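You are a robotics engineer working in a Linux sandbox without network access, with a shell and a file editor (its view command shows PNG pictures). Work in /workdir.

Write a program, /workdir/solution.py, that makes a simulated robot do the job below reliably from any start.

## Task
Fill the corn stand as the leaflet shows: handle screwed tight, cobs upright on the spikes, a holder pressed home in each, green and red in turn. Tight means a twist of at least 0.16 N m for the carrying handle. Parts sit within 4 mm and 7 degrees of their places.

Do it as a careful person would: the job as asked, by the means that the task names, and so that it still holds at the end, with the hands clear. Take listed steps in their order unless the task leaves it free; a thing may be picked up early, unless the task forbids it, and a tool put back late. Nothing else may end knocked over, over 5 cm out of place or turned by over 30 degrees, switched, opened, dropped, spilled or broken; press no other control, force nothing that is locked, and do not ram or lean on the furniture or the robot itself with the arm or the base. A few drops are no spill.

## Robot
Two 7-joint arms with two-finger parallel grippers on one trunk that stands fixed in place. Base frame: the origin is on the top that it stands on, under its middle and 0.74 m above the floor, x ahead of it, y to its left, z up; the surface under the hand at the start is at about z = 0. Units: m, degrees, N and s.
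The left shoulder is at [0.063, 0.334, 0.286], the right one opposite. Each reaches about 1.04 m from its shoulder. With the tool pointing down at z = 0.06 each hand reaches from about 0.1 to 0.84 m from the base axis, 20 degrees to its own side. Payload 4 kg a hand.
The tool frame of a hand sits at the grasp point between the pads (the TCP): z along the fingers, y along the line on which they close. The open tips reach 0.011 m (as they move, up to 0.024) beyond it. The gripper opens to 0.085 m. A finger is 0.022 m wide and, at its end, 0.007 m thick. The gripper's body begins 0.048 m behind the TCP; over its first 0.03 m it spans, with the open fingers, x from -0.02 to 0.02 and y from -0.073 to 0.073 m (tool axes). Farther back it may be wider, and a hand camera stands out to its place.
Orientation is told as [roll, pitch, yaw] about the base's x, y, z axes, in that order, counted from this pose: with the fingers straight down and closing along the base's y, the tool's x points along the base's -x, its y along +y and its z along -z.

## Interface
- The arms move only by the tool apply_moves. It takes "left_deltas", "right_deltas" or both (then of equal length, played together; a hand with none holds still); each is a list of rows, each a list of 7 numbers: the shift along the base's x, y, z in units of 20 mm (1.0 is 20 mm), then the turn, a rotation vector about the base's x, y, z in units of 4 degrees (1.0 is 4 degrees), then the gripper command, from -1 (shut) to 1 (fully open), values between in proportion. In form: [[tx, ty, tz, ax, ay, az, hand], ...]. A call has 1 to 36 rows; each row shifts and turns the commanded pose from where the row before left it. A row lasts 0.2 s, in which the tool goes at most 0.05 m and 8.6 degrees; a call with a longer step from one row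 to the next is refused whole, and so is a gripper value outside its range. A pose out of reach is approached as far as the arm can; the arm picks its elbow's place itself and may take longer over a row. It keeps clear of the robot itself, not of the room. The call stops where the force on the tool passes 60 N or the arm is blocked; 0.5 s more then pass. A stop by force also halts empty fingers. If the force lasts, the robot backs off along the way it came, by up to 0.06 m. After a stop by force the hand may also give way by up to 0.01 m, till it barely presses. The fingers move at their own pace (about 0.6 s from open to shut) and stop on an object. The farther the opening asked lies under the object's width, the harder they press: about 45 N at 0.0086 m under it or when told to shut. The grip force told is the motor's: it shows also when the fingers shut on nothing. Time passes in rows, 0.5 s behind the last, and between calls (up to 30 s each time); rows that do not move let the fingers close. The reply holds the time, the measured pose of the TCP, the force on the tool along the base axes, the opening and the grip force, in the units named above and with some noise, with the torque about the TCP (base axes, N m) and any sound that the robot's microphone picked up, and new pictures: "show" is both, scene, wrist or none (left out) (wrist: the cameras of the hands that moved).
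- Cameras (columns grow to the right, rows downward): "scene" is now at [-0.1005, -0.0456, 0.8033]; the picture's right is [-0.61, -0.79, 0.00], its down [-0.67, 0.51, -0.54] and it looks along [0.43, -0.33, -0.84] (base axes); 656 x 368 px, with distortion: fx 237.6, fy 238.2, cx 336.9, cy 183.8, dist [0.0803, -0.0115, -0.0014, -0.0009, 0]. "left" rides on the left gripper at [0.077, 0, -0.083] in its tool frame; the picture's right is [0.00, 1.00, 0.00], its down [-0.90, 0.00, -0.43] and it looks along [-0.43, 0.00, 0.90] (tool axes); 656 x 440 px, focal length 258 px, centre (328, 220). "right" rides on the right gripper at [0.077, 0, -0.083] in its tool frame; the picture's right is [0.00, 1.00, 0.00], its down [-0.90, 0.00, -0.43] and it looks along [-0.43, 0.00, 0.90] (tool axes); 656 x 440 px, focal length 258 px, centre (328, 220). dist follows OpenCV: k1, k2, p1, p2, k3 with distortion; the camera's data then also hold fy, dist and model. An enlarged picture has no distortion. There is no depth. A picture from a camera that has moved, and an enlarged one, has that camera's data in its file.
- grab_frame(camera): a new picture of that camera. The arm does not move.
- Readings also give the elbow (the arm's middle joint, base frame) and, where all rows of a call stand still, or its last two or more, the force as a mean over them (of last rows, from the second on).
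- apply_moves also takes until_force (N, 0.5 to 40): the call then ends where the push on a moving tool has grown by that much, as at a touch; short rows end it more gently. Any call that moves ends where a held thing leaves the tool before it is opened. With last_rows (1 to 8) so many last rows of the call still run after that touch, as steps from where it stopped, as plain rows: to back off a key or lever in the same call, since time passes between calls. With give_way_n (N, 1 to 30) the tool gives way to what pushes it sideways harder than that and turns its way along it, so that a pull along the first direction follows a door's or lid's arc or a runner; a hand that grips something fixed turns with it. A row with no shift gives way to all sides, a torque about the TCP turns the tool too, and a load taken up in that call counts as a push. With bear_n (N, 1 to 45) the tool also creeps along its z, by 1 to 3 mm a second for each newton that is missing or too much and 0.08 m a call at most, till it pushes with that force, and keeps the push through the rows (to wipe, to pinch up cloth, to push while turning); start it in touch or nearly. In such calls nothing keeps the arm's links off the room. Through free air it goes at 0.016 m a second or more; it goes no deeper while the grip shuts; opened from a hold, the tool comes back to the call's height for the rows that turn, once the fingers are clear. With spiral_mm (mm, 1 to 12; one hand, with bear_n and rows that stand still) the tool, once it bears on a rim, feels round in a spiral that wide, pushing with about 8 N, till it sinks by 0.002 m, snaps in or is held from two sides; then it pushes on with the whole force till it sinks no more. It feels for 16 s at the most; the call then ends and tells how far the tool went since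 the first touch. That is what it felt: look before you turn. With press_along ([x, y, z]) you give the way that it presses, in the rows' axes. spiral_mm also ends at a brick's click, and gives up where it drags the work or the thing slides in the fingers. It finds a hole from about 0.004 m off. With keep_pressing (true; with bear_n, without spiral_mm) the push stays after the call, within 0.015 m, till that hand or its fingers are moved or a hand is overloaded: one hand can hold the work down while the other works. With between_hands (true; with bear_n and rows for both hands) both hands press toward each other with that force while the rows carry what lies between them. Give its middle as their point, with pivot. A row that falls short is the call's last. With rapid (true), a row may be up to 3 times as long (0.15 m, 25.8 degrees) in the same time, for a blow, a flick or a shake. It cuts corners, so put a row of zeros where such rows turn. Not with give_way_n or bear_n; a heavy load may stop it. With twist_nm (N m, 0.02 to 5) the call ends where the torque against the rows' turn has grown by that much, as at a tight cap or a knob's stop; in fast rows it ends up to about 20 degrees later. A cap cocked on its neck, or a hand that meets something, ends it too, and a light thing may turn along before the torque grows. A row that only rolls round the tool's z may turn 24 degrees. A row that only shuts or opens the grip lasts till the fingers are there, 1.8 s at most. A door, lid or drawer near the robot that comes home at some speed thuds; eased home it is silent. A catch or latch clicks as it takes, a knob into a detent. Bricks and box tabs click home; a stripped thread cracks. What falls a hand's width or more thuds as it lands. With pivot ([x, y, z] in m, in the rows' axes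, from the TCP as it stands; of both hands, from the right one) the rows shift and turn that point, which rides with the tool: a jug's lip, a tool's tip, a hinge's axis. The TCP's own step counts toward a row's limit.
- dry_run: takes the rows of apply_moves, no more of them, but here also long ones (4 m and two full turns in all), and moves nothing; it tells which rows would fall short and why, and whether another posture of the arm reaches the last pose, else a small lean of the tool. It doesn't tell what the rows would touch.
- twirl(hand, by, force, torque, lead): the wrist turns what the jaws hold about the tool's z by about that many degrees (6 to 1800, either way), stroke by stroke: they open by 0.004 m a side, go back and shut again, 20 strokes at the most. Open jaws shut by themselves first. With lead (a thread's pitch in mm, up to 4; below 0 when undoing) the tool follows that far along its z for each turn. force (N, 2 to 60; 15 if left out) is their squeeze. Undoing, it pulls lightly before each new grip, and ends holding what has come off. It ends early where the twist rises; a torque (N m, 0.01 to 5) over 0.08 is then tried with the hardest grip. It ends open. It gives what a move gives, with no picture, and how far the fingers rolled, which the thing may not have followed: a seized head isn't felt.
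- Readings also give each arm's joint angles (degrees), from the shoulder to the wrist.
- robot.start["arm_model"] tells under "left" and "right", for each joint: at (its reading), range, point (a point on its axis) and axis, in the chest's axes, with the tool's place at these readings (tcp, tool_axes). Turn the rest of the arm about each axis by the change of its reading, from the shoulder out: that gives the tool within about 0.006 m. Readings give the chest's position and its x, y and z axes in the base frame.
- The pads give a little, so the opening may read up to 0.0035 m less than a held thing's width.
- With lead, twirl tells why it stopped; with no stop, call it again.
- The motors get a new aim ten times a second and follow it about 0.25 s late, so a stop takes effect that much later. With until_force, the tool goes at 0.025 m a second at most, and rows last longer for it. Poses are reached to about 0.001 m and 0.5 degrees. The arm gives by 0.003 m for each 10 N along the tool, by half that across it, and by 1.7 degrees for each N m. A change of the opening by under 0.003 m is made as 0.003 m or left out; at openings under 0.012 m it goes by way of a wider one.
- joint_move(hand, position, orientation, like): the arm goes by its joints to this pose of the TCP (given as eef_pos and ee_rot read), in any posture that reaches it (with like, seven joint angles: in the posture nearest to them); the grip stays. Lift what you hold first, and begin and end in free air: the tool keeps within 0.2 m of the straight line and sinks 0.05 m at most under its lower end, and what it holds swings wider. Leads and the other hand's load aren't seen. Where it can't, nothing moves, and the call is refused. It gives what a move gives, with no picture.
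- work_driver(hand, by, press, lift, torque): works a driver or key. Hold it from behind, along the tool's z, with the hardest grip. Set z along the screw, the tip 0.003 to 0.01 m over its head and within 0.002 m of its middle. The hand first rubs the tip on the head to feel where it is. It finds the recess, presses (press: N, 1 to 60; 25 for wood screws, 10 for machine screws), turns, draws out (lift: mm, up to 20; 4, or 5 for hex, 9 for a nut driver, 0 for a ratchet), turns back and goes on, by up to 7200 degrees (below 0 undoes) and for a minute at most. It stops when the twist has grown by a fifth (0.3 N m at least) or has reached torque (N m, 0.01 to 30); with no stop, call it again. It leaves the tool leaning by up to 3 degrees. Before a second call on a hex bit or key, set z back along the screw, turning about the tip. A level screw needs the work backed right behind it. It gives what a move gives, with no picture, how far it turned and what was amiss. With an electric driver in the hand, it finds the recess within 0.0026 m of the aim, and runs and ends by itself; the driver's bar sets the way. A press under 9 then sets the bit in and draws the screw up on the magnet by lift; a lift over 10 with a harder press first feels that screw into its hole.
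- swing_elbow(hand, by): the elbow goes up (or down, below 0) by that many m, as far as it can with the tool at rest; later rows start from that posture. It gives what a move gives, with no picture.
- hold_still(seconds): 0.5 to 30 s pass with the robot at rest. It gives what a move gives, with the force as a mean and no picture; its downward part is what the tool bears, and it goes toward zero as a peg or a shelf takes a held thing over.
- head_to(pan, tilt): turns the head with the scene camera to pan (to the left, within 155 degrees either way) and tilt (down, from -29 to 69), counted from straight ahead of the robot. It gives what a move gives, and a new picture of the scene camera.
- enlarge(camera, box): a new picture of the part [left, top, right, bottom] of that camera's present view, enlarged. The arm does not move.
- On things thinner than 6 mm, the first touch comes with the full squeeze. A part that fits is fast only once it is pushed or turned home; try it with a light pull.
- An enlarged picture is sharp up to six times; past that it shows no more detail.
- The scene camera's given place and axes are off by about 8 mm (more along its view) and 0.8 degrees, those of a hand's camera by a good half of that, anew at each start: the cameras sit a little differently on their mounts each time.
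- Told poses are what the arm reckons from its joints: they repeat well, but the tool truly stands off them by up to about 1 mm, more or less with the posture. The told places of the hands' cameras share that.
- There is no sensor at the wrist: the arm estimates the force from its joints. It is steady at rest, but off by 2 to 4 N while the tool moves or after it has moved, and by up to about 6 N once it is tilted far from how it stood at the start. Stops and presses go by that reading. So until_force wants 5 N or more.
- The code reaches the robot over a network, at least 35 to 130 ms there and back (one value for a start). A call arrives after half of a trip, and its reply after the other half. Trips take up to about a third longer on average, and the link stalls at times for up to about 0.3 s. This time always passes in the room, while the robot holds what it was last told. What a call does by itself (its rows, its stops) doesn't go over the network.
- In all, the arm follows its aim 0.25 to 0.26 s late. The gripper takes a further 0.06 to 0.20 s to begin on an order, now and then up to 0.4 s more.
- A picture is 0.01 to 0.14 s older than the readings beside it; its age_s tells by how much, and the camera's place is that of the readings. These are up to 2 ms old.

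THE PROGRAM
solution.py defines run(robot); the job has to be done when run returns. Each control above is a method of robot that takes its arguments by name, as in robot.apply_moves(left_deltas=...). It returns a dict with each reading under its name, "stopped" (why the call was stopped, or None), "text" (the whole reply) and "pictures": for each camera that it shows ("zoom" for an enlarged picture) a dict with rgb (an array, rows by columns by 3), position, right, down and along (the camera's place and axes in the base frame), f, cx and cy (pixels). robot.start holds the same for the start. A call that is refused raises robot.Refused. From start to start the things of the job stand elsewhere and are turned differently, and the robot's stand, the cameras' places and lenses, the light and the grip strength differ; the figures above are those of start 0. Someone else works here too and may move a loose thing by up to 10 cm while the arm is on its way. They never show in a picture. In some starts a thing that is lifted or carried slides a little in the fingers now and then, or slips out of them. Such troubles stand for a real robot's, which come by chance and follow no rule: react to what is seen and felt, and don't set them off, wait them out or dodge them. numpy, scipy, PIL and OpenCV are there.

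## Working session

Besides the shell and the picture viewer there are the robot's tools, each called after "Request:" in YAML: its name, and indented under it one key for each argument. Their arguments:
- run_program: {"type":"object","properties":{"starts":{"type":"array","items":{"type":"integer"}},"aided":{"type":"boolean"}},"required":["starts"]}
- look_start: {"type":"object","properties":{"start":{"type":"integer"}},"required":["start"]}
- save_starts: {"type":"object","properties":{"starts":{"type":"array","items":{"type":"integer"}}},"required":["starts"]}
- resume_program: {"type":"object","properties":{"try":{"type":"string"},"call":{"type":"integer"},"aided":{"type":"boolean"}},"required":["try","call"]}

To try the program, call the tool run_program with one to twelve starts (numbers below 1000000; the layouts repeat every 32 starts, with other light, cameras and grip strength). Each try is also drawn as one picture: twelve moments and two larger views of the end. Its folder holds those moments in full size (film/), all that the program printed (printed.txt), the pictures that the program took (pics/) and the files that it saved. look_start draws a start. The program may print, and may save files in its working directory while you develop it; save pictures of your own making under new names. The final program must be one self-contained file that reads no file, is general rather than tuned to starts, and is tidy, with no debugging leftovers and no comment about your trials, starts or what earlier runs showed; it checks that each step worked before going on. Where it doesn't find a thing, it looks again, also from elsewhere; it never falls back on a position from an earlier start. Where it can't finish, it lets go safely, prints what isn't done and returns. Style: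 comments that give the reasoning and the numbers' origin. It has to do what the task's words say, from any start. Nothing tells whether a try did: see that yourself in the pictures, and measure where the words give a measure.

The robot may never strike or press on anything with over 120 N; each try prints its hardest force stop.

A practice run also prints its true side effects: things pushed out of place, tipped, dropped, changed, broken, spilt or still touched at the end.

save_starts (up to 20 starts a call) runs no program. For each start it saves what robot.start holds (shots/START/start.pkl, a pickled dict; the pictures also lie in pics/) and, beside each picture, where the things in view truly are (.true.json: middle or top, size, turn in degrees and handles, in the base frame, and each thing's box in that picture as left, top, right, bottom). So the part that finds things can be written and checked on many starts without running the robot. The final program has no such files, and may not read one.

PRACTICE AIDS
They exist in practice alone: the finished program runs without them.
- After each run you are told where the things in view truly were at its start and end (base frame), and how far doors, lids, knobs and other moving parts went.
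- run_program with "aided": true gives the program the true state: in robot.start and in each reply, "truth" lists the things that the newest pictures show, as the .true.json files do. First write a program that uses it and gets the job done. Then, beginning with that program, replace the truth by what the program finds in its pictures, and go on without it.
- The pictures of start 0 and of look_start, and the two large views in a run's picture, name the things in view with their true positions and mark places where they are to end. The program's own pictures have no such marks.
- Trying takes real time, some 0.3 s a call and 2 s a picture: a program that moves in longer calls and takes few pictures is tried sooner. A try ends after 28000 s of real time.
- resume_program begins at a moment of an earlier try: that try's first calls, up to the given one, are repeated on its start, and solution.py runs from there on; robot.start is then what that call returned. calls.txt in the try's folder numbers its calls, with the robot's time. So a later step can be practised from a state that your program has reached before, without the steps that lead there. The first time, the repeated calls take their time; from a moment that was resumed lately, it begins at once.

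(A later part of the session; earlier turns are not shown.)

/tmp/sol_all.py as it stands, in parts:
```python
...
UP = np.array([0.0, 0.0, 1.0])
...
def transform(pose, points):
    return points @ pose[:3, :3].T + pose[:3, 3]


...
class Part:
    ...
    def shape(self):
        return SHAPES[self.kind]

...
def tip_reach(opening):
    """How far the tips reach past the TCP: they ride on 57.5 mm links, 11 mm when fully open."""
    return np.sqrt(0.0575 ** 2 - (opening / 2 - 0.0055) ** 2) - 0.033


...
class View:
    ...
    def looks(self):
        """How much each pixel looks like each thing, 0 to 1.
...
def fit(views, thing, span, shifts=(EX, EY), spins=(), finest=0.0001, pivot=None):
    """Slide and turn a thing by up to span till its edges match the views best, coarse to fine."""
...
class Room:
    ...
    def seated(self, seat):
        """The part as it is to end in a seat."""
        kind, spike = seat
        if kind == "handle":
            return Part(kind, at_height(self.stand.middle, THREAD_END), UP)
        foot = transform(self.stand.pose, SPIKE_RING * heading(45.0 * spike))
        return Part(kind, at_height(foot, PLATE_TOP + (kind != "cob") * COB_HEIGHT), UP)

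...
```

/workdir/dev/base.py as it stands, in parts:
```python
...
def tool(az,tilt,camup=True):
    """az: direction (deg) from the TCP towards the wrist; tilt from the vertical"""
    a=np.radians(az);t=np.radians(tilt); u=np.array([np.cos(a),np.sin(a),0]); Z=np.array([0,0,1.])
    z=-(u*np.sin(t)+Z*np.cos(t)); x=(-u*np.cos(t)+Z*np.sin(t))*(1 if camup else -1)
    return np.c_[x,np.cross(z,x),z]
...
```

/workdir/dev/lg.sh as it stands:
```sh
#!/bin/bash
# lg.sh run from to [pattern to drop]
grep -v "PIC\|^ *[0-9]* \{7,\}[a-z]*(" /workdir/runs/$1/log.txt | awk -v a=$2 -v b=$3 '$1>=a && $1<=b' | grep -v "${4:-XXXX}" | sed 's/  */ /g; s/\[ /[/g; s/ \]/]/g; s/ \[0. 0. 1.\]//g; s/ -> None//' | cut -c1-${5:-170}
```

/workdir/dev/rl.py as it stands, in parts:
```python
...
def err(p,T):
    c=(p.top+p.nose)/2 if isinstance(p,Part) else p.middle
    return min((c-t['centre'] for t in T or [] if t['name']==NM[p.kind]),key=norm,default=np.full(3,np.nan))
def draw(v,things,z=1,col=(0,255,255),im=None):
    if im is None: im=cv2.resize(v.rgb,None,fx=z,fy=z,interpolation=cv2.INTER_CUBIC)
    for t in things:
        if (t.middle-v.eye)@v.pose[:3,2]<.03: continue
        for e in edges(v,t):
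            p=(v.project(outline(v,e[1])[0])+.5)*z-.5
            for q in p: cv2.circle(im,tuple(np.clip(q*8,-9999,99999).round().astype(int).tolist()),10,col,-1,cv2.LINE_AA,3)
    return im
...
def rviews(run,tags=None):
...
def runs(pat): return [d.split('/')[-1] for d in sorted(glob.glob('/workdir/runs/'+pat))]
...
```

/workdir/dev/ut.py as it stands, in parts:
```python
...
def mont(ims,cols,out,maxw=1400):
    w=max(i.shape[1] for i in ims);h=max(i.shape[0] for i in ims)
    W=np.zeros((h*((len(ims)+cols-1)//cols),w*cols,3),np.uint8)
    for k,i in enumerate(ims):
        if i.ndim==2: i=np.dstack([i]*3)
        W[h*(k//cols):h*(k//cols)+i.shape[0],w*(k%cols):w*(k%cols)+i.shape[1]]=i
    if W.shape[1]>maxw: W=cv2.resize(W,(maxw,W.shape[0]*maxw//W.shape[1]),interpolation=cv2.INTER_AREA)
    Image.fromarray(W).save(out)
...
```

```bash
cd /workdir && dev/lg.sh 020_start68 60 480 travel 200 | head -90
```

```text
 60 fit calibrate_camera stand([304.8 -368.] 0.0 m0.68) d [-3.9 0.3 -9.2]
 60 calibrate_camera [6] stand([308.2 -366.2] -0.4 m0.45) [-0.7 -2. -5.1]
 78 inspect_stand -> view stand([308.1 -366.5] -0.4 m0.71)
 78 map_room
 78 >fill ('handle', 0)
 78 >fetch ('handle', 0)
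 78 >pick handle([370.3 -609.9 24.] m0.79) plan
 82 fit look_again handle([370.2 -610.1 24.] m0.72) d [-0.2 -0.2 0.]
 82 look_again handle([370.3 -609.9 24.] m0.79) -> handle([370.3 -609.9 24.] m0.72)
 89 lower [370.3 -609.9 162.1] -> -0.0010 at [370.1 -609.2 161.1] F [-0. -1. 1.] op 47.2
 93 rise at [370.4 -609.8 252.4] F [0. -0. -3.] op 31.7
 93 pick -> handle([370.3 -609.9 24.] m0.72) held handle([-0.5 -0. 137.6] [0.003 -0. -1.] m0.72)
 93 fetch
 93 >insert ('handle', 0)
 95 stand_in_place -> True
 95 fit measure_held handle([307.4 -366.7 106.4] [0.002 0. 1.] m0.75) d [0. 0. 0.6]
 95 measure_held held handle([-0.5 -0. 137.6] [0.003 -0. -1.] m0.72)
 104 lower [308.1 -366.5 153.6] -> 0.0053 at [308. -366.2 158.9] F [-0. -2. 0.] op 31.7
 104 insert -> Stop([308.1 -366.5 153.6] z[-0. 0. -1.] cam140 op41 c0.1)
 107 press [1] at [308.1 -366.2 158.9] F [-1. -2. 3.] op 31.7
 107 twirl chest axes: [[1.0, 0.0, 0.0], [0.0, 1.0, 0.0], [0.0, 0.0, 1.0]] | head pan, tilt: [-35.2, 53.7] | fingers rolled: 720.0 | strokes: 5
 158 STOP twirl the twist at the wrist rose to the torque asked for
 158 twirl head pan, tilt: [-35.2, 53.7] | fingers rolled: 682.0 | strokes: 7 | stopped: the twist at the wrist rose to the torque asked for
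 228 screw_tight at [308.1 -366.4 154.9] F [1. -2. -1.] op 47.2
 232 rise at [307.7 -366.2 244.9] F [-1. -1. -2.] op 41.2
 234 inspect_stand -> view stand([307.7 -366.1] -0.3 m0.72)
 234 review ('handle', 0) -> 0.0006
 234 fill
 234 >fill ('cob', 4)
 234 >fetch ('cob', 4)
 234 >pick cob([446.2 -189.1 4.] m0.84) plan
 252 look_again cob([446.2 -189.1 4.] m0.84) -> cob([447.2 -188.3 4.] m0.76)
 260 lower [448.6 -193.8 61.7] -> 0.0005 at [448.9 -193.6 62.2] F [-2. -2. 1.] op 58.0
 264 rise at [448.3 -194.3 152.] F [-1. -2. -2.] op 41.9
 264 pick -> cob([447.2 -188.3 4.] m0.76) held cob([-41.1 -0. 41.7] [0.767 0. -0.641] m0.76)
 264 fetch
 264 >insert ('cob', 4)
 270 stand_in_place -> True
 276 lower [228.7 -371.2 66.3] -> 0.0002 at [228.6 -370.9 66.5] F [-0. -2. 2.] op 41.9
 276 insert -> Stop([228.7 -371.2 66.3] z[0.13 0.76 -0.64] cam80 op52 c0.2)
 280 press [1] at [228.8 -371.2 66.3] F [-1. -2. 7.] op 41.9
 284 rise at [228.6 -370.9 154.5] F [-2. -2. 1.] op 52.4
 295 inspect_stand -> view stand([308.2 -365.9] -0.3 m0.72)
 295 review ('cob', 4) -> inf
 295 !fill Trouble("the cob part doesn't show in its seat")
 295 >back_off
 297 back_off
 299 inspect_stand -> view stand([308.1 -365.8] -0.3 m0.71)
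 299 review ('cob', 4) -> inf
 299 >map_room
 333 inspect_stand -> view stand([308. -366.1] -0.3 m0.71)
 333 map_room
 333 >fill ('cob', 4)
 333 >fetch ('cob', 4)
 333 >pick cob([228.7 -365.2 8.] m0.62) plan
 348 look_again cob([228.7 -365.2 8.] m0.62) -> cob([230.3 -366.2 8.] m0.38)
 355 lower [228.8 -371.6 65.7] -> -0.0000 at [228.5 -371.8 65.7] F [-1. -1. 1.] op 58.3
 359 rise at [228.4 -371.4 156.] F [-1. -0. -2.] op 41.9
 359 pick -> cob([230.3 -366.2 8.] m0.38) held cob([-40.5 0. 41.7] [0.765 0. -0.644] m0.38)
 359 fetch
 359 >insert ('cob', 4)
 359 stand_in_place -> True
 366 lower [229. -371.4 65.8] -> 0.0002 at [229.5 -371.5 66.] F [-2. -2. 4.] op 41.9
 366 insert -> Stop([229. -371.4 65.8] z[0.13 0.75 -0.64] cam80 op52 c0.2)
 371 press [1] at [229.4 -371.4 66.4] F [-1. -1. 3.] op 41.9
 374 rise at [229. -370.8 155.8] F [-3. -0. -1.] op 51.7
 385 inspect_stand -> view stand([308.3 -366.] -0.3 m0.72)
 385 review ('cob', 4) -> inf
 385 !fill Trouble("the cob part doesn't show in its seat")
 385 >back_off
 388 back_off
 390 inspect_stand -> view stand([308.5 -366.1] -0.3 m0.71)
 390 review ('cob', 4) -> 0.0007
 390 >map_room
 426 inspect_stand -> view stand([307.8 -366.5] -0.3 m0.70)
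 426 map_room
 426 >fill ('cob', 4)
 445 lower [228.4 -371.5 65.7] -> 0.0006 at [228.3 -370.9 66.3] F [-1. -2. 3.] op 58.3
 451 press [1] at [228.3 -371.3 66.4] F [0. -3. 9.] op 41.6
 455 rise at [228. -371.3 154.4] F [0. -4. 2.] op 58.3
 465 inspect_stand -> view stand([308.2 -366.] -0.3 m0.71)
 465 review ('cob', 4) -> 0.0009
 465 fill
 465 >fill ('cob', 3)
 465 >fetch ('cob', 3)
 465 >pick cob([278.8 -128.4 4.] m0.81) plan
 471 look_again cob([278.8 -128.4 4.] m0.81) -> cob([280.1 -128.3 4.] m0.83)
 479 lower [279.4 -125.8 63.9] -> 0.0002 at [279.4 -125.9 64.1] F [3. -1. 0.] op 58.3
```

```bash
cd /workdir/dev && cat t_seat.py; cat ut.py; cat > t1.py <<'E'
from rl import *
V=list(rviews('020_start68',['inspect_stand']))
ims=[]
for v in [V[2],V[5],V[9],V[12]]:
    R=v.room; f=[]
    for s in [('cob',4),('cob',3)]:
        p=fit([v],R.seated(s),.006); f.append(p)
        det=[]
        print(v.log['call'],s,p.match,(p.foot-R.seated(s).foot)*1000)
    ims.append(draw(v,f))
    ims.append(np.dstack([np.uint8(np.nan_to_num(v.looks[k]).clip(0,1)*255) for k in ('cob','pale','dark')]))
print(V[0].camera.gains)
mont(ims,'/tmp/a.png',2) if 0 else None
H=max(i.shape[0] for i in ims); W=max(i.shape[1] for i in ims)
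ims=[np.pad(i,((0,H-i.shape[0]),(0,W-i.shape[1]),(0,0))) for i in ims]
cv2.imwrite('/tmp/a.png',np.vstack([np.hstack(ims[i:i+2]) for i in (0,4)])[...,::-1])
E
python t1.py
```

```text
from rl import *
from multiprocessing import Pool
def one(r):
  o=[]
  for v in rviews(r,['inspect_stand']):
    R=v.room
    if not R.measure_stand(v): print('no stand',v.file); continue
    for seat in ALL_SEATS:
        w=R.seated(seat); e=err(w,v.truth); there=norm(e)<.005
        if seat[0]=='red' and not there and seat in R.filled: continue
        if seat[0]=='cob' and any((c,seat[1]) in R.filled for c in COLOURS): continue
        f=fit([v],w,.006); o.append((seat[0],bool(there),f.match,norm(f.foot-w.foot)*1000))
  return o
O=sum(Pool(2).map(one,runs(sys.argv[1])),[])
for k in SHAPES:
    for t in (True,False):
        x=np.array([o[2:] for o in O if o[0]==k and o[1]==t])
        if len(x): print(k,t,len(x),'match',np.percentile(x[:,0],[0,5,50,95,100]).round(2),'d',np.percentile(x[:,1],[0,5,50,95,100]).round(1))
import sys,json,glob,pickle; sys.path.insert(0,'/workdir/dev')
import numpy as np, cv2
from PIL import Image
np.set_printoptions(precision=4,suppress=True,linewidth=170)
def load(f):
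    c=json.load(open(f[:-4]+'.json'))
    for k in('position','right','down','along'): c[k]=np.array(c[k])
    c['rgb']=np.array(Image.open(f).convert('RGB')); return c
def mont(ims,cols,out,maxw=1400):
    w=max(i.shape[1] for i in ims);h=max(i.shape[0] for i in ims)
    W=np.zeros((h*((len(ims)+cols-1)//cols),w*cols,3),np.uint8)
    for k,i in enumerate(ims):
        if i.ndim==2: i=np.dstack([i]*3)
        W[h*(k//cols):h*(k//cols)+i.shape[0],w*(k%cols):w*(k%cols)+i.shape[1]]=i
    if W.shape[1]>maxw: W=cv2.resize(W,(maxw,W.shape[0]*maxw//W.shape[1]),interpolation=cv2.INTER_AREA)
    Image.fromarray(W).save(out)
from scipy.spatial.transform import Rotation as Rot
def fix0(c,x=None):
    x=np.load('/workdir/dev/cal0.npy') if x is None else x
    M=np.c_[c['right'],c['down'],c['along']]; d=dict(c); d['position']=c['position']+M@x[:3]; M=M@Rot.from_rotvec(x[3:6]).as_matrix(); d['right'],d['down'],d['along']=M.T; return d
def pj(c,P):
    d=np.asarray(P)-c['position']; z=d@c['along']
    return np.stack([c['cx']+c['f']*(d@c['right'])/z,c['cy']+c['f']*(d@c['down'])/z],-1)-.5
def rect(c,O,U,V,ur,vr,s,grid=10,gamma=1):
    u=np.arange(ur[0],ur[1],1/s);v=np.arange(vr[1],vr[0],-1/s)
    P=np.array(O)+u[None,:,None]*np.array(U)/1000+v[:,None,None]*np.array(V)/1000
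    m=pj(c,P).astype(np.float32); im=cv2.remap(c['rgb'],m[...,0],m[...,1],cv2.INTER_CUBIC); im=(255*(im/255.)**gamma).astype(np.uint8); o=im.copy()
    for a in range(int(np.ceil(ur[0]/grid))*grid,ur[1],grid):
        x=int((a-ur[0])*s); cv2.line(o,(x,0),(x,9999),(0,255,255))
    for a in range(int(np.ceil(vr[0]/grid))*grid,vr[1],grid):
        y=int((vr[1]-a)*s); cv2.line(o,(0,y),(9999,y),(0,255,255))
    im=cv2.addWeighted(im,.7,o,.3,0)
    for a in range(int(np.ceil(ur[0]/grid))*grid,ur[1],grid): cv2.putText(im,str(a),(int((a-ur[0])*s)-8,10),0,.3,(0,0,255))
    for a in range(int(np.ceil(vr[0]/grid))*grid,vr[1],grid): cv2.putText(im,str(a),(0,int((vr[1]-a)*s)+3),0,.3,(0,0,255))
    return im
def pjd(c,P):
    d=np.asarray(P)-c['position']; z=np.maximum(d@c['along'],1e-3); x=d@c['right']/z; y=d@c['down']/z
    if 'dist' in c:
        k1,k2,p1,p2,k3=c['dist']; r=np.minimum(x*x+y*y,4); g=1+r*(k1+r*(k2+r*k3)); x,y=x*g+2*p1*x*y+p2*(r+2*x*x),y*g+p1*(r+2*y*y)+2*p2*x*y
    return np.stack([c['cx']+c['f']*x,c['cy']+c.get('fy',c['f'])*y],-1)-.5
74 ('cob', 4) 0.4927999935823869 [ 0.75 -0.5   0.  ]
74 ('cob', 3) 0.32291730606745217 [-6.  7.  0.]
117 ('cob', 4) 0.5002450547710182 [ 0.875 -0.625  0.   ]
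117 ('cob', 3) 0.33509131565080635 [-7.5  6.   0. ]
172 ('cob', 4) 0.5044860843495997 [-0.125 -0.5    0.   ]
172 ('cob', 3) 0.49505924885382574 [0.875 1.    0.   ]
205 ('cob', 4) 0.5952498249047301 [-0.375 -1.     0.   ]
205 ('cob', 3) 0.5440514413571672 [0.25  0.375 0.   ]
[0.9982 1.     0.959 ]
```

View /tmp/a.png

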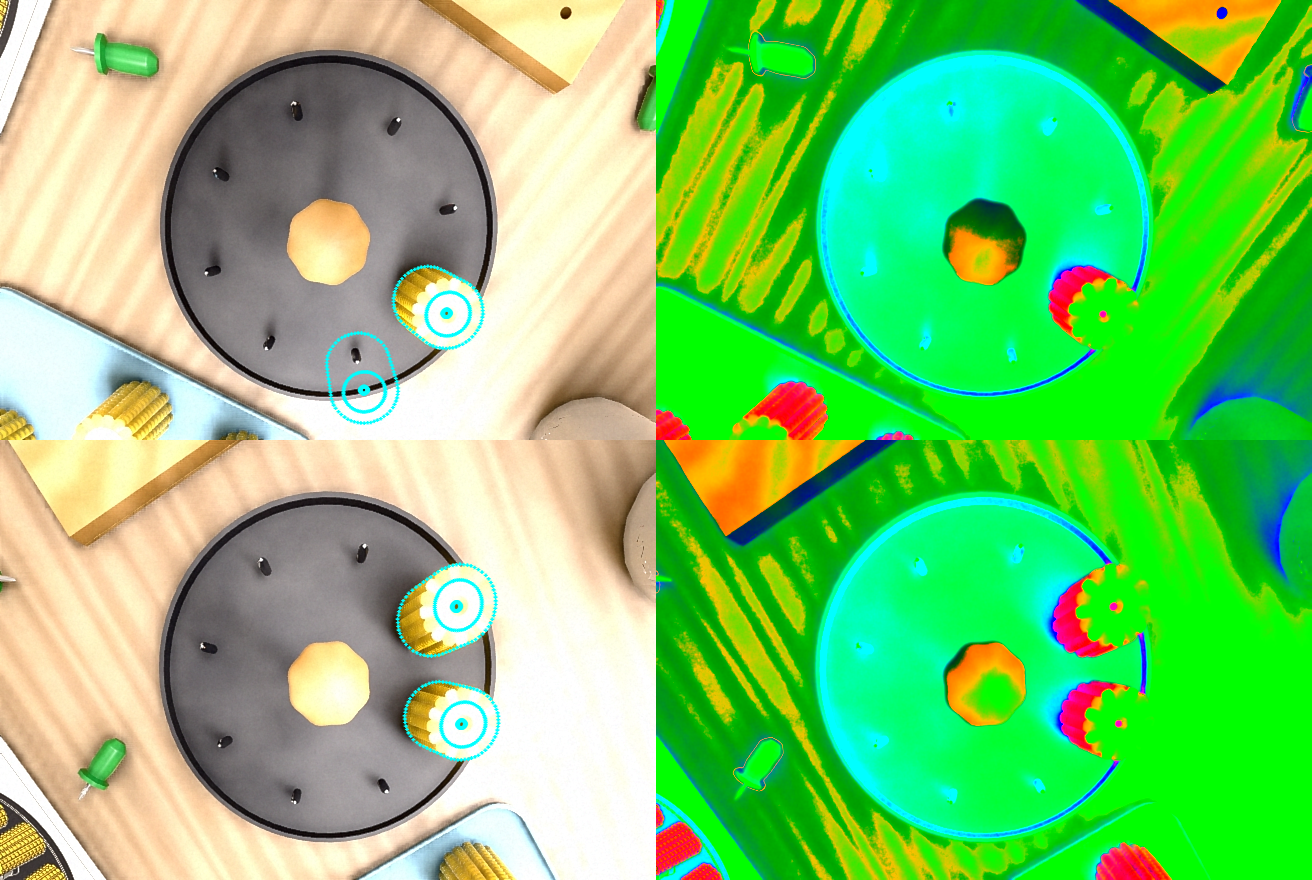

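```bash
cd /workdir/dev && ls ../runs | tr '\n' ' '; cat > t1.py <<'E'
from rl import *
for r in runs('01[5-9]*')+runs('020*'):
    o={}
    try:
      for v in rviews(r,['inspect_stand','survey','look_again']):
        o.setdefault(v.tag,[]).append(((v.rgb[...,1]>248).mean(),np.median(v.rgb[...,1])))
    except Exception as e: print(r,e); continue
    print(r,' '.join('%s %.2f/%.2f med%3.0f'%(k[:4],np.median(np.array(x)[:,0]),np.array(x)[:,0].max(),np.median(np.array(x)[:,1])) for k,x in sorted(o.items())))
V=list(rviews('020_start68',['survey','look_again']))
mont([v.rgb for v in V[8:20]],4,'/tmp/a.png',1600)
E
python t1.py
```

```text
003_start0 004_start0 005_start0 006_start0 007_start0 008_start0 009_start0 010_start0 011_start0 012_start0 012_start1 012_start11 012_start12 012_start13 012_start17 012_start19 012_start3 012_start30 012_start4 012_start5 012_start8 013_start32 013_start34 013_start37 013_start38 013_start39 013_start40 013_start41 013_start46 013_start47 013_start62 014_start34 014_start39 015_start32 015_start34 015_start37 015_start39 015_start40 015_start62 016_start39 016_start62 017_start39 018_start39 019_start34 019_start37 019_start38 019_start39 019_start40 019_start62 020_start64 020_start65 020_start66 020_start67 020_start68 020_start69 020_start70 020_start71 020_start72 015_start32 insp 0.00/0.08 med170 look 0.00/0.00 med151 surv 0.00/0.02 med130
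015_start34 insp 0.00/0.00 med126 look 0.00/0.00 med104 surv 0.00/0.00 med 90
015_start37 insp 0.00/0.00 med114 look 0.00/0.00 med120 surv 0.00/0.00 med 89
015_start39 insp 0.00/0.10 med157 look 0.00/0.26 med144 surv 0.00/0.03 med117
015_start40 insp 0.00/0.00 med150 look 0.00/0.00 med132 surv 0.00/0.00 med110
015_start62 insp 0.00/0.00 med126 look 0.00/0.00 med109 surv 0.00/0.00 med 92
016_start39 surv 0.00/0.02 med116
016_start62 surv 0.00/0.00 med 90
017_start39 insp 0.00/0.00 med126 surv 0.00/0.02 med116
018_start39 insp 0.00/0.00 med127 look 0.00/0.00 med133 surv 0.00/0.02 med116
019_start34 insp 0.00/0.00 med119 look 0.00/0.00 med107 surv 0.00/0.00 med 88
019_start37 insp 0.00/0.00 med104 look 0.00/0.00 med118 surv 0.00/0.00 med 92
019_start38 insp 0.00/0.00 med140 look 0.00/0.00 med138 surv 0.00/0.03 med120
019_start39 insp 0.00/0.05 med147 look 0.00/0.27 med153 surv 0.00/0.02 med113
019_start40 insp 0.00/0.01 med144 look 0.00/0.00 med137 surv 0.00/0.00 med110
019_start62 insp 0.00/0.00 med124 look 0.00/0.00 med106 surv 0.00/0.00 med 90
020_start64 insp 0.00/0.06 med168 look 0.00/0.00 med154 surv 0.00/0.00 med131
020_start65 insp 0.00/0.01 med148 look 0.00/0.01 med139 surv 0.00/0.02 med118
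020_start66 insp 0.00/0.09 med153 look 0.00/0.19 med139 surv 0.00/0.00 med116
020_start67 insp 0.00/0.01 med152 look 0.00/0.02 med140 surv 0.00/0.01 med122
020_start68 insp 0.32/0.47 med219 look 0.31/0.38 med135 surv 0.13/0.29 med168
020_start69 insp 0.00/0.01 med137 look 0.00/0.12 med132 surv 0.01/0.03 med122
020_start70 insp 0.00/0.03 med157 look 0.00/0.05 med137 surv 0.00/0.03 med122
020_start71 insp 0.00/0.00 med130 look 0.00/0.03 med120 surv 0.00/0.00 med100
020_start72 insp 0.01/0.16 med151 look 0.00/0.14 med144 surv 0.00/0.02 med116
```

View /tmp/a.png

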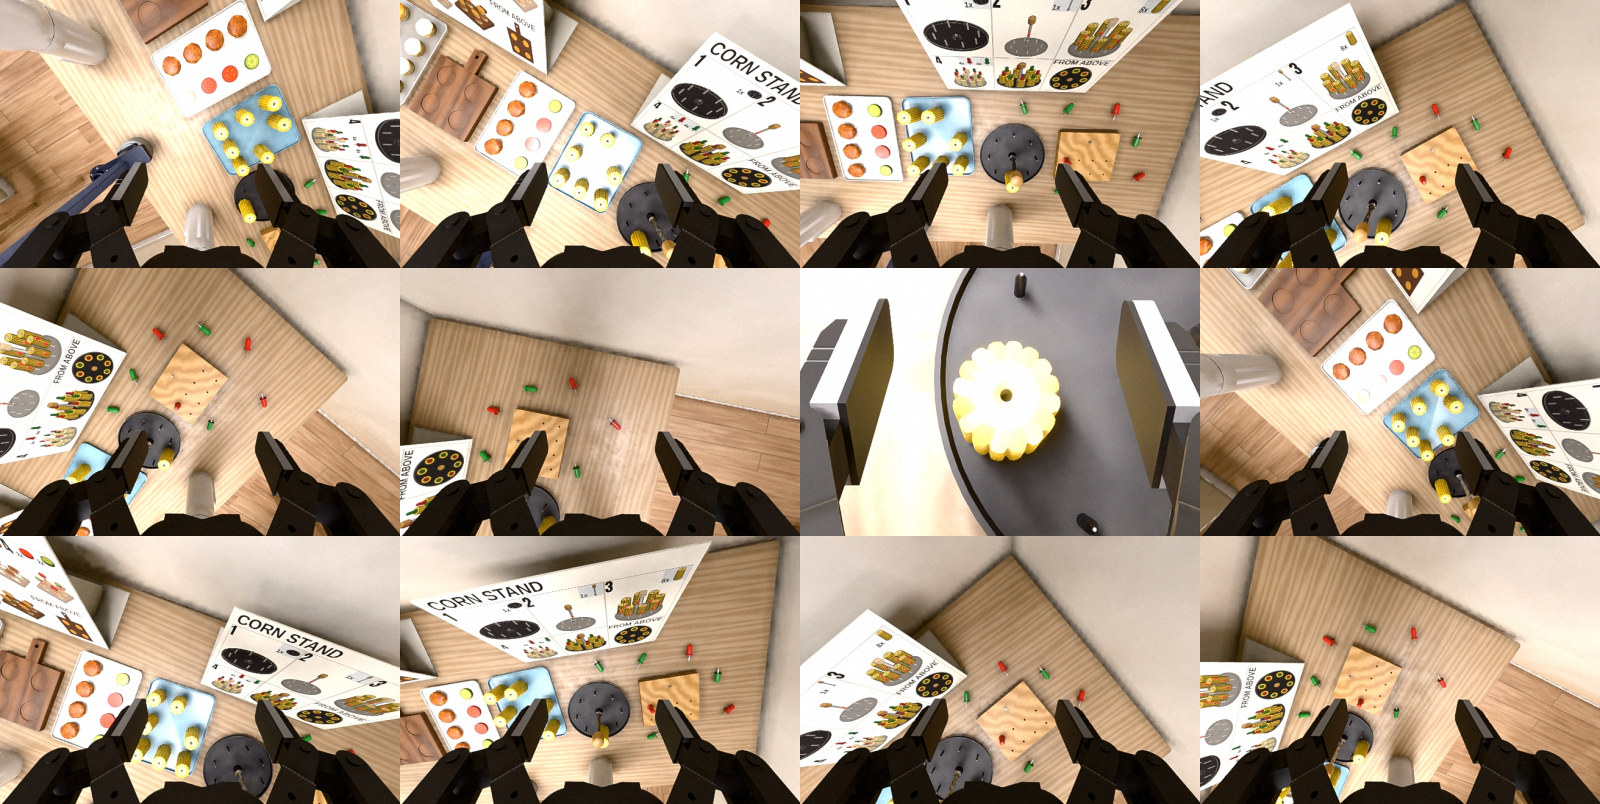

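Request:
save_starts:
  starts: [1000,1001,1002,1003,1004,1005,1006,1007,1008,1009,1010,1011,1012,1013,1014,1015,1016,1017,1018,1019]

```text
shots/1000: start.pkl, pics/000_scene.true.json, pics/000_right.true.json, pics/000_left.true.json
shots/1001: start.pkl, pics/000_scene.true.json, pics/000_right.true.json, pics/000_left.true.json
shots/1002: start.pkl, pics/000_scene.true.json, pics/000_right.true.json, pics/000_left.true.json
shots/1003: start.pkl, pics/000_scene.true.json, pics/000_right.true.json, pics/000_left.true.json
shots/1004: start.pkl, pics/000_scene.true.json, pics/000_right.true.json, pics/000_left.true.json
shots/1005: start.pkl, pics/000_scene.true.json, pics/000_right.true.json, pics/000_left.true.json
shots/1006: start.pkl, pics/000_scene.true.json, pics/000_right.true.json, pics/000_left.true.json
shots/1007: start.pkl, pics/000_scene.true.json, pics/000_right.true.json, pics/000_left.true.json
shots/1008: start.pkl, pics/000_scene.true.json, pics/000_right.true.json, pics/000_left.true.json
shots/1009: start.pkl, pics/000_scene.true.json, pics/000_right.true.json, pics/000_left.true.json
shots/1010: start.pkl, pics/000_scene.true.json, pics/000_right.true.json, pics/000_left.true.json
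shots/1011: start.pkl, pics/000_scene.true.json, pics/000_right.true.json, pics/000_left.true.json
shots/1012: start.pkl, pics/000_scene.true.json, pics/000_right.true.json, pics/000_left.true.json
shots/1013: start.pkl, pics/000_scene.true.json, pics/000_right.true.json, pics/000_left.true.json
shots/1014: start.pkl, pics/000_scene.true.json, pics/000_right.true.json, pics/000_left.true.json
shots/1015: start.pkl, pics/000_scene.true.json, pics/000_right.true.json, pics/000_left.true.json
shots/1016: start.pkl, pics/000_scene.true.json, pics/000_right.true.json, pics/000_left.true.json
shots/1017: start.pkl, pics/000_scene.true.json, pics/000_right.true.json, pics/000_left.true.json
shots/1018: start.pkl, pics/000_scene.true.json, pics/000_right.true.json, pics/000_left.true.json
shots/1019: start.pkl, pics/000_scene.true.json, pics/000_right.true.json, pics/000_left.true.json
```

```bash
cd /workdir; dev/lg.sh 020_start71 80 260 travel 200 | head -60; grep -n -B8 -A3 "met something" runs/020_start66/log.txt | grep -v PIC | sed 's/  */ /g' | cut -c1-220 | head -30
```

```text
 85 lower [371. -809.5 162.1] -> -0.0005 at [371.2 -809.5 161.6] F [1. 0. 1.] op 47.2
 88 rise at [371.1 -809.3 252.6] F [-0. 0. -0.] op 31.6
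 88 pick -> handle([371. -809.5 24.] m0.78) held handle([-0.4 0. 137.5] [0.002 -0. -1.] m0.78)
 88 fetch
 88 >insert ('handle', 0)
 92 stand_in_place -> True
 92 fit measure_held handle([310. -569.5 109.1] [-0. -0.003 1.] m0.73) d [0. 0.2 3.]
 92 measure_held held handle([-0.1 0. 134.5] [-0.001 0. -1.] m0.73)
 100 lower [309.8 -569.9 150.5] -> 0.0081 at [309.9 -569. 158.6] F [-1. 1. 1.] op 31.6
 102 rise 0.0819 at [309.6 -569.6 240.9] F [-2. 1. -1.] op 31.6
 105 inspect_stand -> view stand([305.8 -568.1] 0.1 m0.75)
 106 fit measure_held handle([306.6 -569. 104.3] [-0.002 0.008 1.] m0.75) d [0. -0.4 -1.5]
 106 measure_held held handle([-0.1 0. 134.5] [-0.001 0. -1.] m0.73)
 115 lower [305.8 -567.9 150.5] -> 0.0082 at [305.8 -567.2 158.7] F [-0. 1. 1.] op 31.6
 117 rise 0.0818 at [305.8 -567.7 241.4] F [-1. -1. -0.] op 31.6
 119 inspect_stand -> view stand([301.4 -564.8] -0.0 m0.76)
 121 fit measure_held handle([300.8 -564.2 104.3] [0.003 0.002 1.] m0.74) d [-0. -0.1 -1.9]
 121 measure_held held handle([-0.1 0. 134.5] [-0.001 0. -1.] m0.73)
 129 lower [301.4 -564.6 150.5] -> 0.0085 at [301.5 -564. 159.] F [-0. 1. 1.] op 31.6
 131 rise 0.0815 at [301.4 -564.3 240.6] F [0. 1. -1.] op 31.6
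 131 !insert Trouble("the handle part doesn't go into its seat")
 131 !fill Trouble("the handle part doesn't go into its seat")
 131 >back_off
 142 lower [371. -809.2 158.5] -> 0.0036 at [370.8 -809.8 162.1] F [-3. 2. 6.] op 31.6
 146 rise at [371.2 -809.2 247.8] F [-4. 2. 0.] op 41.2
 146 put_down Stop([371. -809.2 158.5] z[-0. -0. -1.] cam90 op41 c0.0)
 146 back_off
 148 inspect_stand -> view stand([296.1 -561.9] -0.1 m0.77)
 148 review ('handle', 0) -> inf
 148 >map_room
 149 JM odd [-57. 18. -2. 93. -5. 77. 147.] [-79. -2. 0. 99. 0. 59. 0.] [-67. -3. 12. 99. 1. 59. -0.] dt 8.4 e 0.3
 170 JM odd [56. 4. -5. 85. 0. 81. -0.] [15. 1. -2. 102. 5. 70. -34.] [32. 0. 16. 102. 5. 70. -34.] dt 11.6 e 0.9
 185 inspect_stand -> view stand([296.7 -561.6] -0.1 m0.78)
 185 map_room
 185 >fill ('handle', 0)
 185 >fetch ('handle', 0)
 185 >pick handle([371.5 -810.2 24.] m0.81) plan
 191 fit look_again handle([371.1 -809.7 24.] m0.74) d [-0.3 0.5 0.]
 191 look_again handle([371.5 -810.2 24.] m0.81) -> handle([371.5 -810.2 24.] m0.74)
 198 lower [371.5 -810.2 162.1] -> -0.0007 at [371.9 -810.2 161.4] F [-2. -1. 0.] op 47.2
 202 rise at [371.4 -810.1 251.9] F [-0. 1. -0.] op 31.6
 202 pick -> handle([371.5 -810.2 24.] m0.74) held handle([0.5 -0. 137.8] [-0. 0. -1.] m0.74)
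 202 fetch
 202 >insert ('handle', 0)
 205 stand_in_place -> True
 205 fit measure_held handle([294.8 -560.5 106.5] [0.011 -0.004 1.] m0.79) d [-0.7 0.1 0.6]
 205 measure_held held handle([0.5 -0. 137.8] [-0. 0. -1.] m0.74)
 214 lower [297.2 -561.7 153.8] -> 0.0049 at [297.6 -561.9 158.7] F [-1. 1. 1.] op 31.6
 214 insert -> Stop([297.2 -561.7 153.8] z[0. 0. -1.] cam170 op41 c0.0)
 217 press [1] at [297.6 -561.9 158.7] F [-1. 1. 3.] op 31.6
 217 twirl chest axes: [[1.0, 0.0, 0.0], [0.0, 1.0, 0.0], [0.0, 0.0, 1.0]] | head pan, tilt: [-62.2, 47.4] | fingers rolled: 720.0 | strokes: 6
124- 328 >fill ('cob', 3)
125- 328 >fetch ('cob', 3)
126- 328 >pick cob([365.7 -37.4 4. ] [0. 0. 1.] m0.78) plan
127- 334 travel Stop([363.9 -35.6 63.9] z[ 0.24 -0.24 -0.94] cam-45 op58 c1.6) -> None
129- 334 look_again cob([365.7 -37.4 4. ] [0. 0. 1.] m0.78) -> cob([366.4 -39. 4. ] [0. 0. 1.] m0.87)
130- 336 travel Stop([364.7 -37.2 63.9] z[ 0.24 -0.24 -0.94] cam-45 op58 c1.6) -> None
131- 340 lower [364.7 -37.2 63.9] -> 0.0301 at [365.3 -36.9 94. ] F [-0. -3. 1.] op 57.6
132: 340 !pick Trouble('the hand met something on its way down')
133: 340 !fetch Trouble('the hand met something on its way down')
134: 340 !fill Trouble('the hand met something on its way down')
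135- 340 >back_off
136- 343 back_off -> None
137- 346 travel Stop([ 279. -316.3 264.9] z[ 0.09 -0.15 -0.98] cam-60 op85 c0.0) 0.0000 -> None
```

```bash
cd /workdir/dev && cat t_hh.py; cat > t1.py <<'E'
from rl import *
ims=[]
for r in runs('020*'):
  for v in rviews(r,['measure_held']):
    if v.part.kind!='handle': break
    part=v.part; across=v.tool[:3,1]; pads = transform(v.tool, (tip_reach(v.opening) - 0.015) * UP)
    f=fit([v], part, 0.009, shifts=[part.axis], spins=[across], pivot=pads)
    print(r,(err(part,v.truth)*1000).round(1),(err(f,v.truth)*1000).round(1),f.match.round(2),((f.nose-part.nose)*1000).round(1))
    im=draw(v,[f]); ims.append(im[:,170:490]); break
mont(ims,5,'/tmp/a.png',1600)
E
python t1.py; cat > t_exp.py <<'E'
import glob,numpy as np,cv2
o=[]
for d in glob.glob('/workdir/shots/*'):
    im=cv2.imread(d+'/pics/000_right.png')[...,::-1].astype(np.float32); a=im[:250]
    g=a[...,1]; noise=np.median(np.abs(g-cv2.GaussianBlur(g,(0,0),1))); sharp=np.percentile(np.abs(cv2.Laplacian(cv2.GaussianBlur(im[...,1],(0,0),.5),cv2.CV_32F)),99.7)/np.median(g)
    o.append((int(d.split('/')[-1]),np.median(g),np.percentile(g,90),(g>248).mean(),noise,sharp,*np.median((a/(a[...,1:2]+1)).reshape(-1,3),0)[[0,2]]))
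o=np.array(o); np.set_printoptions(precision=2,suppress=True,linewidth=150)
print(len(o)); 
for c,n in ((1,'median'),(4,'noise'),(5,'sharp'),(6,'r'),(7,'b')):
    s=o[np.argsort(o[:,c])]; print(n,[(int(x[0]),round(x[c],2)) for x in s[:4]],round(np.median(o[:,c]),2),[(int(x[0]),round(x[c],2)) for x in s[-6:]])
im=cv2.imread('/workdir/runs/020_start68/pics/000_right.png'); print(68,np.median(im[:250,:,1]))
E
python t_exp.py | sed 's/np.float64//g'
```

```text
from rl import *
rng=np.random.default_rng(0)
for r in runs(sys.argv[1]):
  for v in itertools.islice(rviews(r,['measure_held']),1):
    p=v.part; x,y,z=v.tool[:3,:3].T; o=[]
    for k in range(5):
        kn=p.foot+.1335*p.axis; g=p.moved(turn_about(kn,turn(y,rng.uniform(-3,3)),rng.uniform(0,.008)*UP)) if k else p
        f=fit([v],g,.009,shifts=(UP,),spins=(y,),pivot=kn); o.append('%5.1f %4.1f m%.2f'%((f.foot-p.foot)@x*1000,(f.foot-p.foot)@z*1000,f.match))
    print(r[4:],(err(p,v.truth)@v.tool[:3,:3]*1000).round(1),' | '.join(o))
020_start64 [-0.6 -0.2  0.3] [-0.3 -0.2  0.7] 0.76 [0.7 0.1 0.4]
020_start65 [-1.3  0.1  0.3] [-1.3  0.3  1.2] 0.67 [0.  0.6 0.9]
020_start66 [-0.8 -0.  -0.7] [-0.4  0.7  0.2] 0.67 [1.  1.8 1. ]
020_start67 [-0.3  2.4 -0.5] [-0.3  1.9  1.8] 0.71 [-0.  -1.1  2.3]
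020_start68 [-0.4  0.3 -0.7] [-0.4  0.3 -0.1] 0.75 [0.  0.  0.6]
020_start69 [ 1.  -0.5  0.4] [ 1.1 -0.6  1. ] 0.72 [ 0.1 -0.1  0.6]
020_start70 [0.6 1.4 0.1] [0.6 1.6 1.2] 0.71 [-0.   0.4  1.1]
020_start71 [-0.   1.1 -0.4] [-0.   1.2  2.6] 0.73 [0.  0.4 3. ]
020_start72 [-0.4  0.6 -0.3] [-0.5  0.7  1.6] 0.76 [-0.3  0.2  1.9]
52
median [(1008, (92.0)), (1000, (95.0)), (25, (95.0)), (17, (96.0))] 121.0 [(1007, (143.0)), (21, (147.0)), (22, (147.0)), (10, (155.0)), (31, (157.0)), (1011, (161.0))]
noise [(19, (0.49)), (1018, (0.51)), (1003, (0.55)), (1002, (0.55))] 0.94 [(1001, (1.38)), (1013, (1.39)), (3, (1.4)), (26, (1.48)), (8, (1.58)), (1017, (1.68))]
sharp [(19, (0.24)), (5, (0.26)), (22, (0.31)), (1, (0.32))] 0.72 [(4, (1.44)), (18, (1.44)), (31, (1.46)), (1006, (1.64)), (1015, (1.78)), (7, (1.88))]
r [(1011, (1.1)), (1001, (1.11)), (23, (1.12)), (1000, (1.12))] 1.2 [(1015, (1.26)), (1004, (1.26)), (1012, (1.27)), (5, (1.28)), (29, (1.3)), (27, (1.32))]
b [(3, (0.66)), (1016, (0.68)), (29, (0.68)), (5, (0.68))] 0.74 [(22, (0.82)), (15, (0.83)), (1019, (0.83)), (2, (0.83)), (23, (0.85)), (1011, (0.86))]
68 195.0
```

View /tmp/a.png

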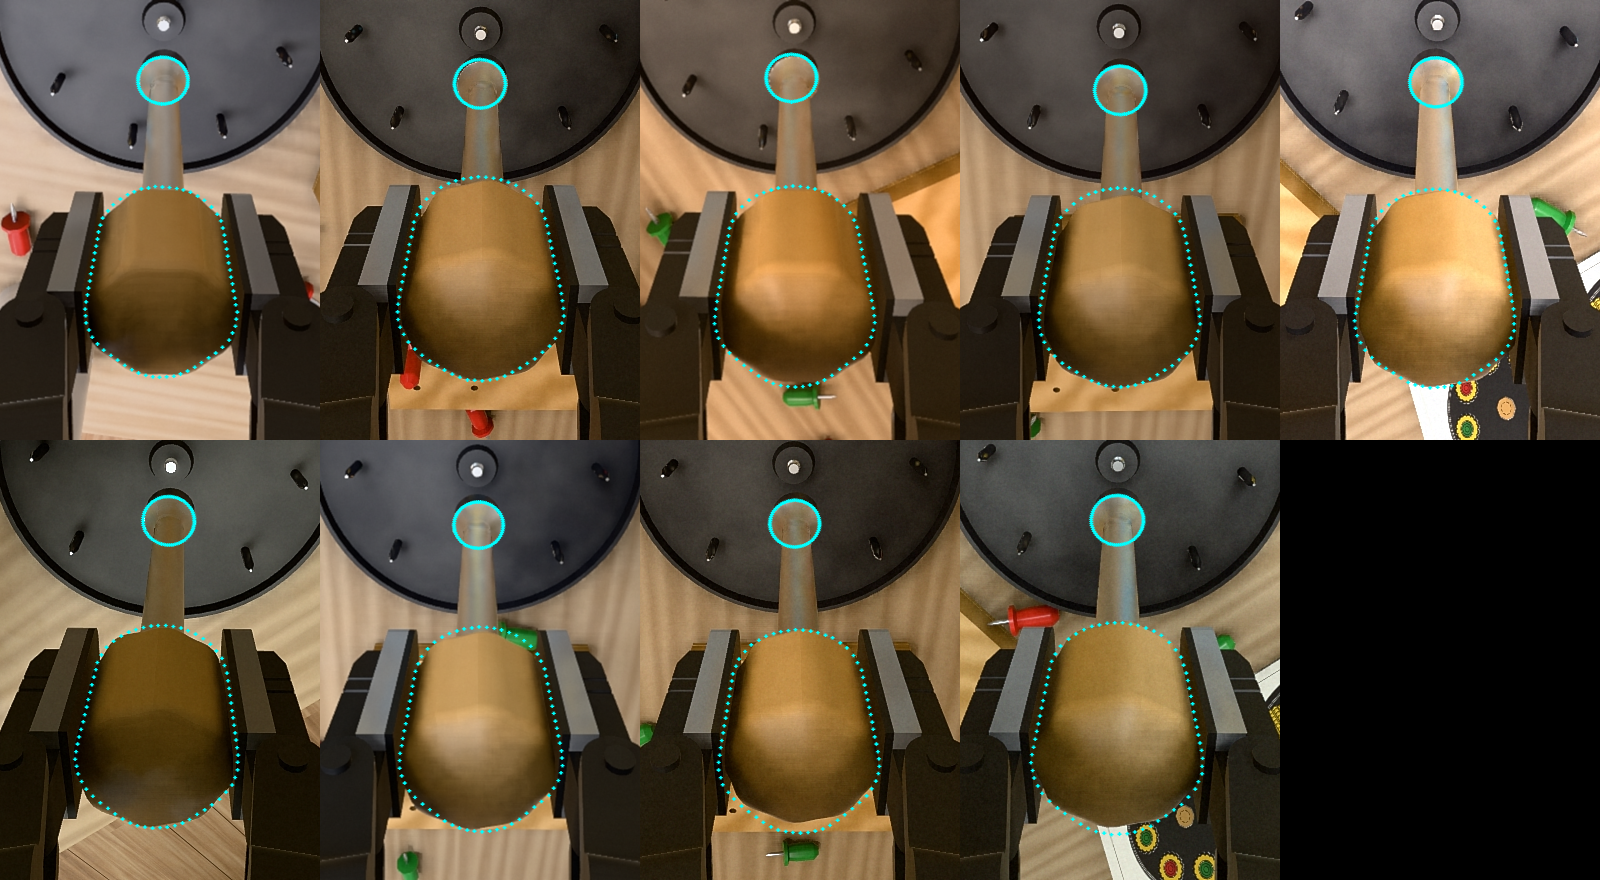

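Request:
save_starts:
  starts: [1020,1021,1022,1023,1024,1025,1026,1027,1028,1029,1030,1031,1032,1033,1034,1035,1036,1037,1038,1039]

```text
shots/1020: start.pkl, pics/000_scene.true.json, pics/000_right.true.json, pics/000_left.true.json
shots/1021: start.pkl, pics/000_scene.true.json, pics/000_right.true.json, pics/000_left.true.json
shots/1022: start.pkl, pics/000_scene.true.json, pics/000_right.true.json, pics/000_left.true.json
shots/1023: start.pkl, pics/000_scene.true.json, pics/000_right.true.json, pics/000_left.true.json
shots/1024: start.pkl, pics/000_scene.true.json, pics/000_right.true.json, pics/000_left.true.json
shots/1025: start.pkl, pics/000_scene.true.json, pics/000_right.true.json, pics/000_left.true.json
shots/1026: start.pkl, pics/000_scene.true.json, pics/000_right.true.json, pics/000_left.true.json
shots/1027: start.pkl, pics/000_scene.true.json, pics/000_right.true.json, pics/000_left.true.json
shots/1028: start.pkl, pics/000_scene.true.json, pics/000_right.true.json, pics/000_left.true.json
shots/1029: start.pkl, pics/000_scene.true.json, pics/000_right.true.json, pics/000_left.true.json
shots/1030: start.pkl, pics/000_scene.true.json, pics/000_right.true.json, pics/000_left.true.json
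shots/1031: start.pkl, pics/000_scene.true.json, pics/000_right.true.json, pics/000_left.true.json
shots/1032: start.pkl, pics/000_scene.true.json, pics/000_right.true.json, pics/000_left.true.json
shots/1033: start.pkl, pics/000_scene.true.json, pics/000_right.true.json, pics/000_left.true.json
shots/1034: start.pkl, pics/000_scene.true.json, pics/000_right.true.json, pics/000_left.true.json
shots/1035: start.pkl, pics/000_scene.true.json, pics/000_right.true.json, pics/000_left.true.json
shots/1036: start.pkl, pics/000_scene.true.json, pics/000_right.true.json, pics/000_left.true.json
shots/1037: start.pkl, pics/000_scene.true.json, pics/000_right.true.json, pics/000_left.true.json
shots/1038: start.pkl, pics/000_scene.true.json, pics/000_right.true.json, pics/000_left.true.json
shots/1039: start.pkl, pics/000_scene.true.json, pics/000_right.true.json, pics/000_left.true.json
```

Request:
save_starts:
  starts: [1040,1041,1042,1043,1044,1045,1046,1047,1048,1049,1050,1051,1052,1053,1054,1055,1065,1066,1067,1068]

```text
shots/1040: start.pkl, pics/000_scene.true.json, pics/000_right.true.json, pics/000_left.true.json
shots/1041: start.pkl, pics/000_scene.true.json, pics/000_right.true.json, pics/000_left.true.json
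shots/1042: start.pkl, pics/000_scene.true.json, pics/000_right.true.json, pics/000_left.true.json
shots/1043: start.pkl, pics/000_scene.true.json, pics/000_right.true.json, pics/000_left.true.json
shots/1044: start.pkl, pics/000_scene.true.json, pics/000_right.true.json, pics/000_left.true.json
shots/1045: start.pkl, pics/000_scene.true.json, pics/000_right.true.json, pics/000_left.true.json
shots/1046: start.pkl, pics/000_scene.true.json, pics/000_right.true.json, pics/000_left.true.json
shots/1047: start.pkl, pics/000_scene.true.json, pics/000_right.true.json, pics/000_left.true.json
shots/1048: start.pkl, pics/000_scene.true.json, pics/000_right.true.json, pics/000_left.true.json
shots/1049: start.pkl, pics/000_scene.true.json, pics/000_right.true.json, pics/000_left.true.json
shots/1050: start.pkl, pics/000_scene.true.json, pics/000_right.true.json, pics/000_left.true.json
shots/1051: start.pkl, pics/000_scene.true.json, pics/000_right.true.json, pics/000_left.true.json
shots/1052: start.pkl, pics/000_scene.true.json, pics/000_right.true.json, pics/000_left.true.json
shots/1053: start.pkl, pics/000_scene.true.json, pics/000_right.true.json, pics/000_left.true.json
shots/1054: start.pkl, pics/000_scene.true.json, pics/000_right.true.json, pics/000_left.true.json
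shots/1055: start.pkl, pics/000_scene.true.json, pics/000_right.true.json, pics/000_left.true.json
shots/1065: start.pkl, pics/000_scene.true.json, pics/000_right.true.json, pics/000_left.true.json
shots/1066: start.pkl, pics/000_scene.true.json, pics/000_right.true.json, pics/000_left.true.json
shots/1067: start.pkl, pics/000_scene.true.json, pics/000_right.true.json, pics/000_left.true.json
shots/1068: start.pkl, pics/000_scene.true.json, pics/000_right.true.json, pics/000_left.true.json
```

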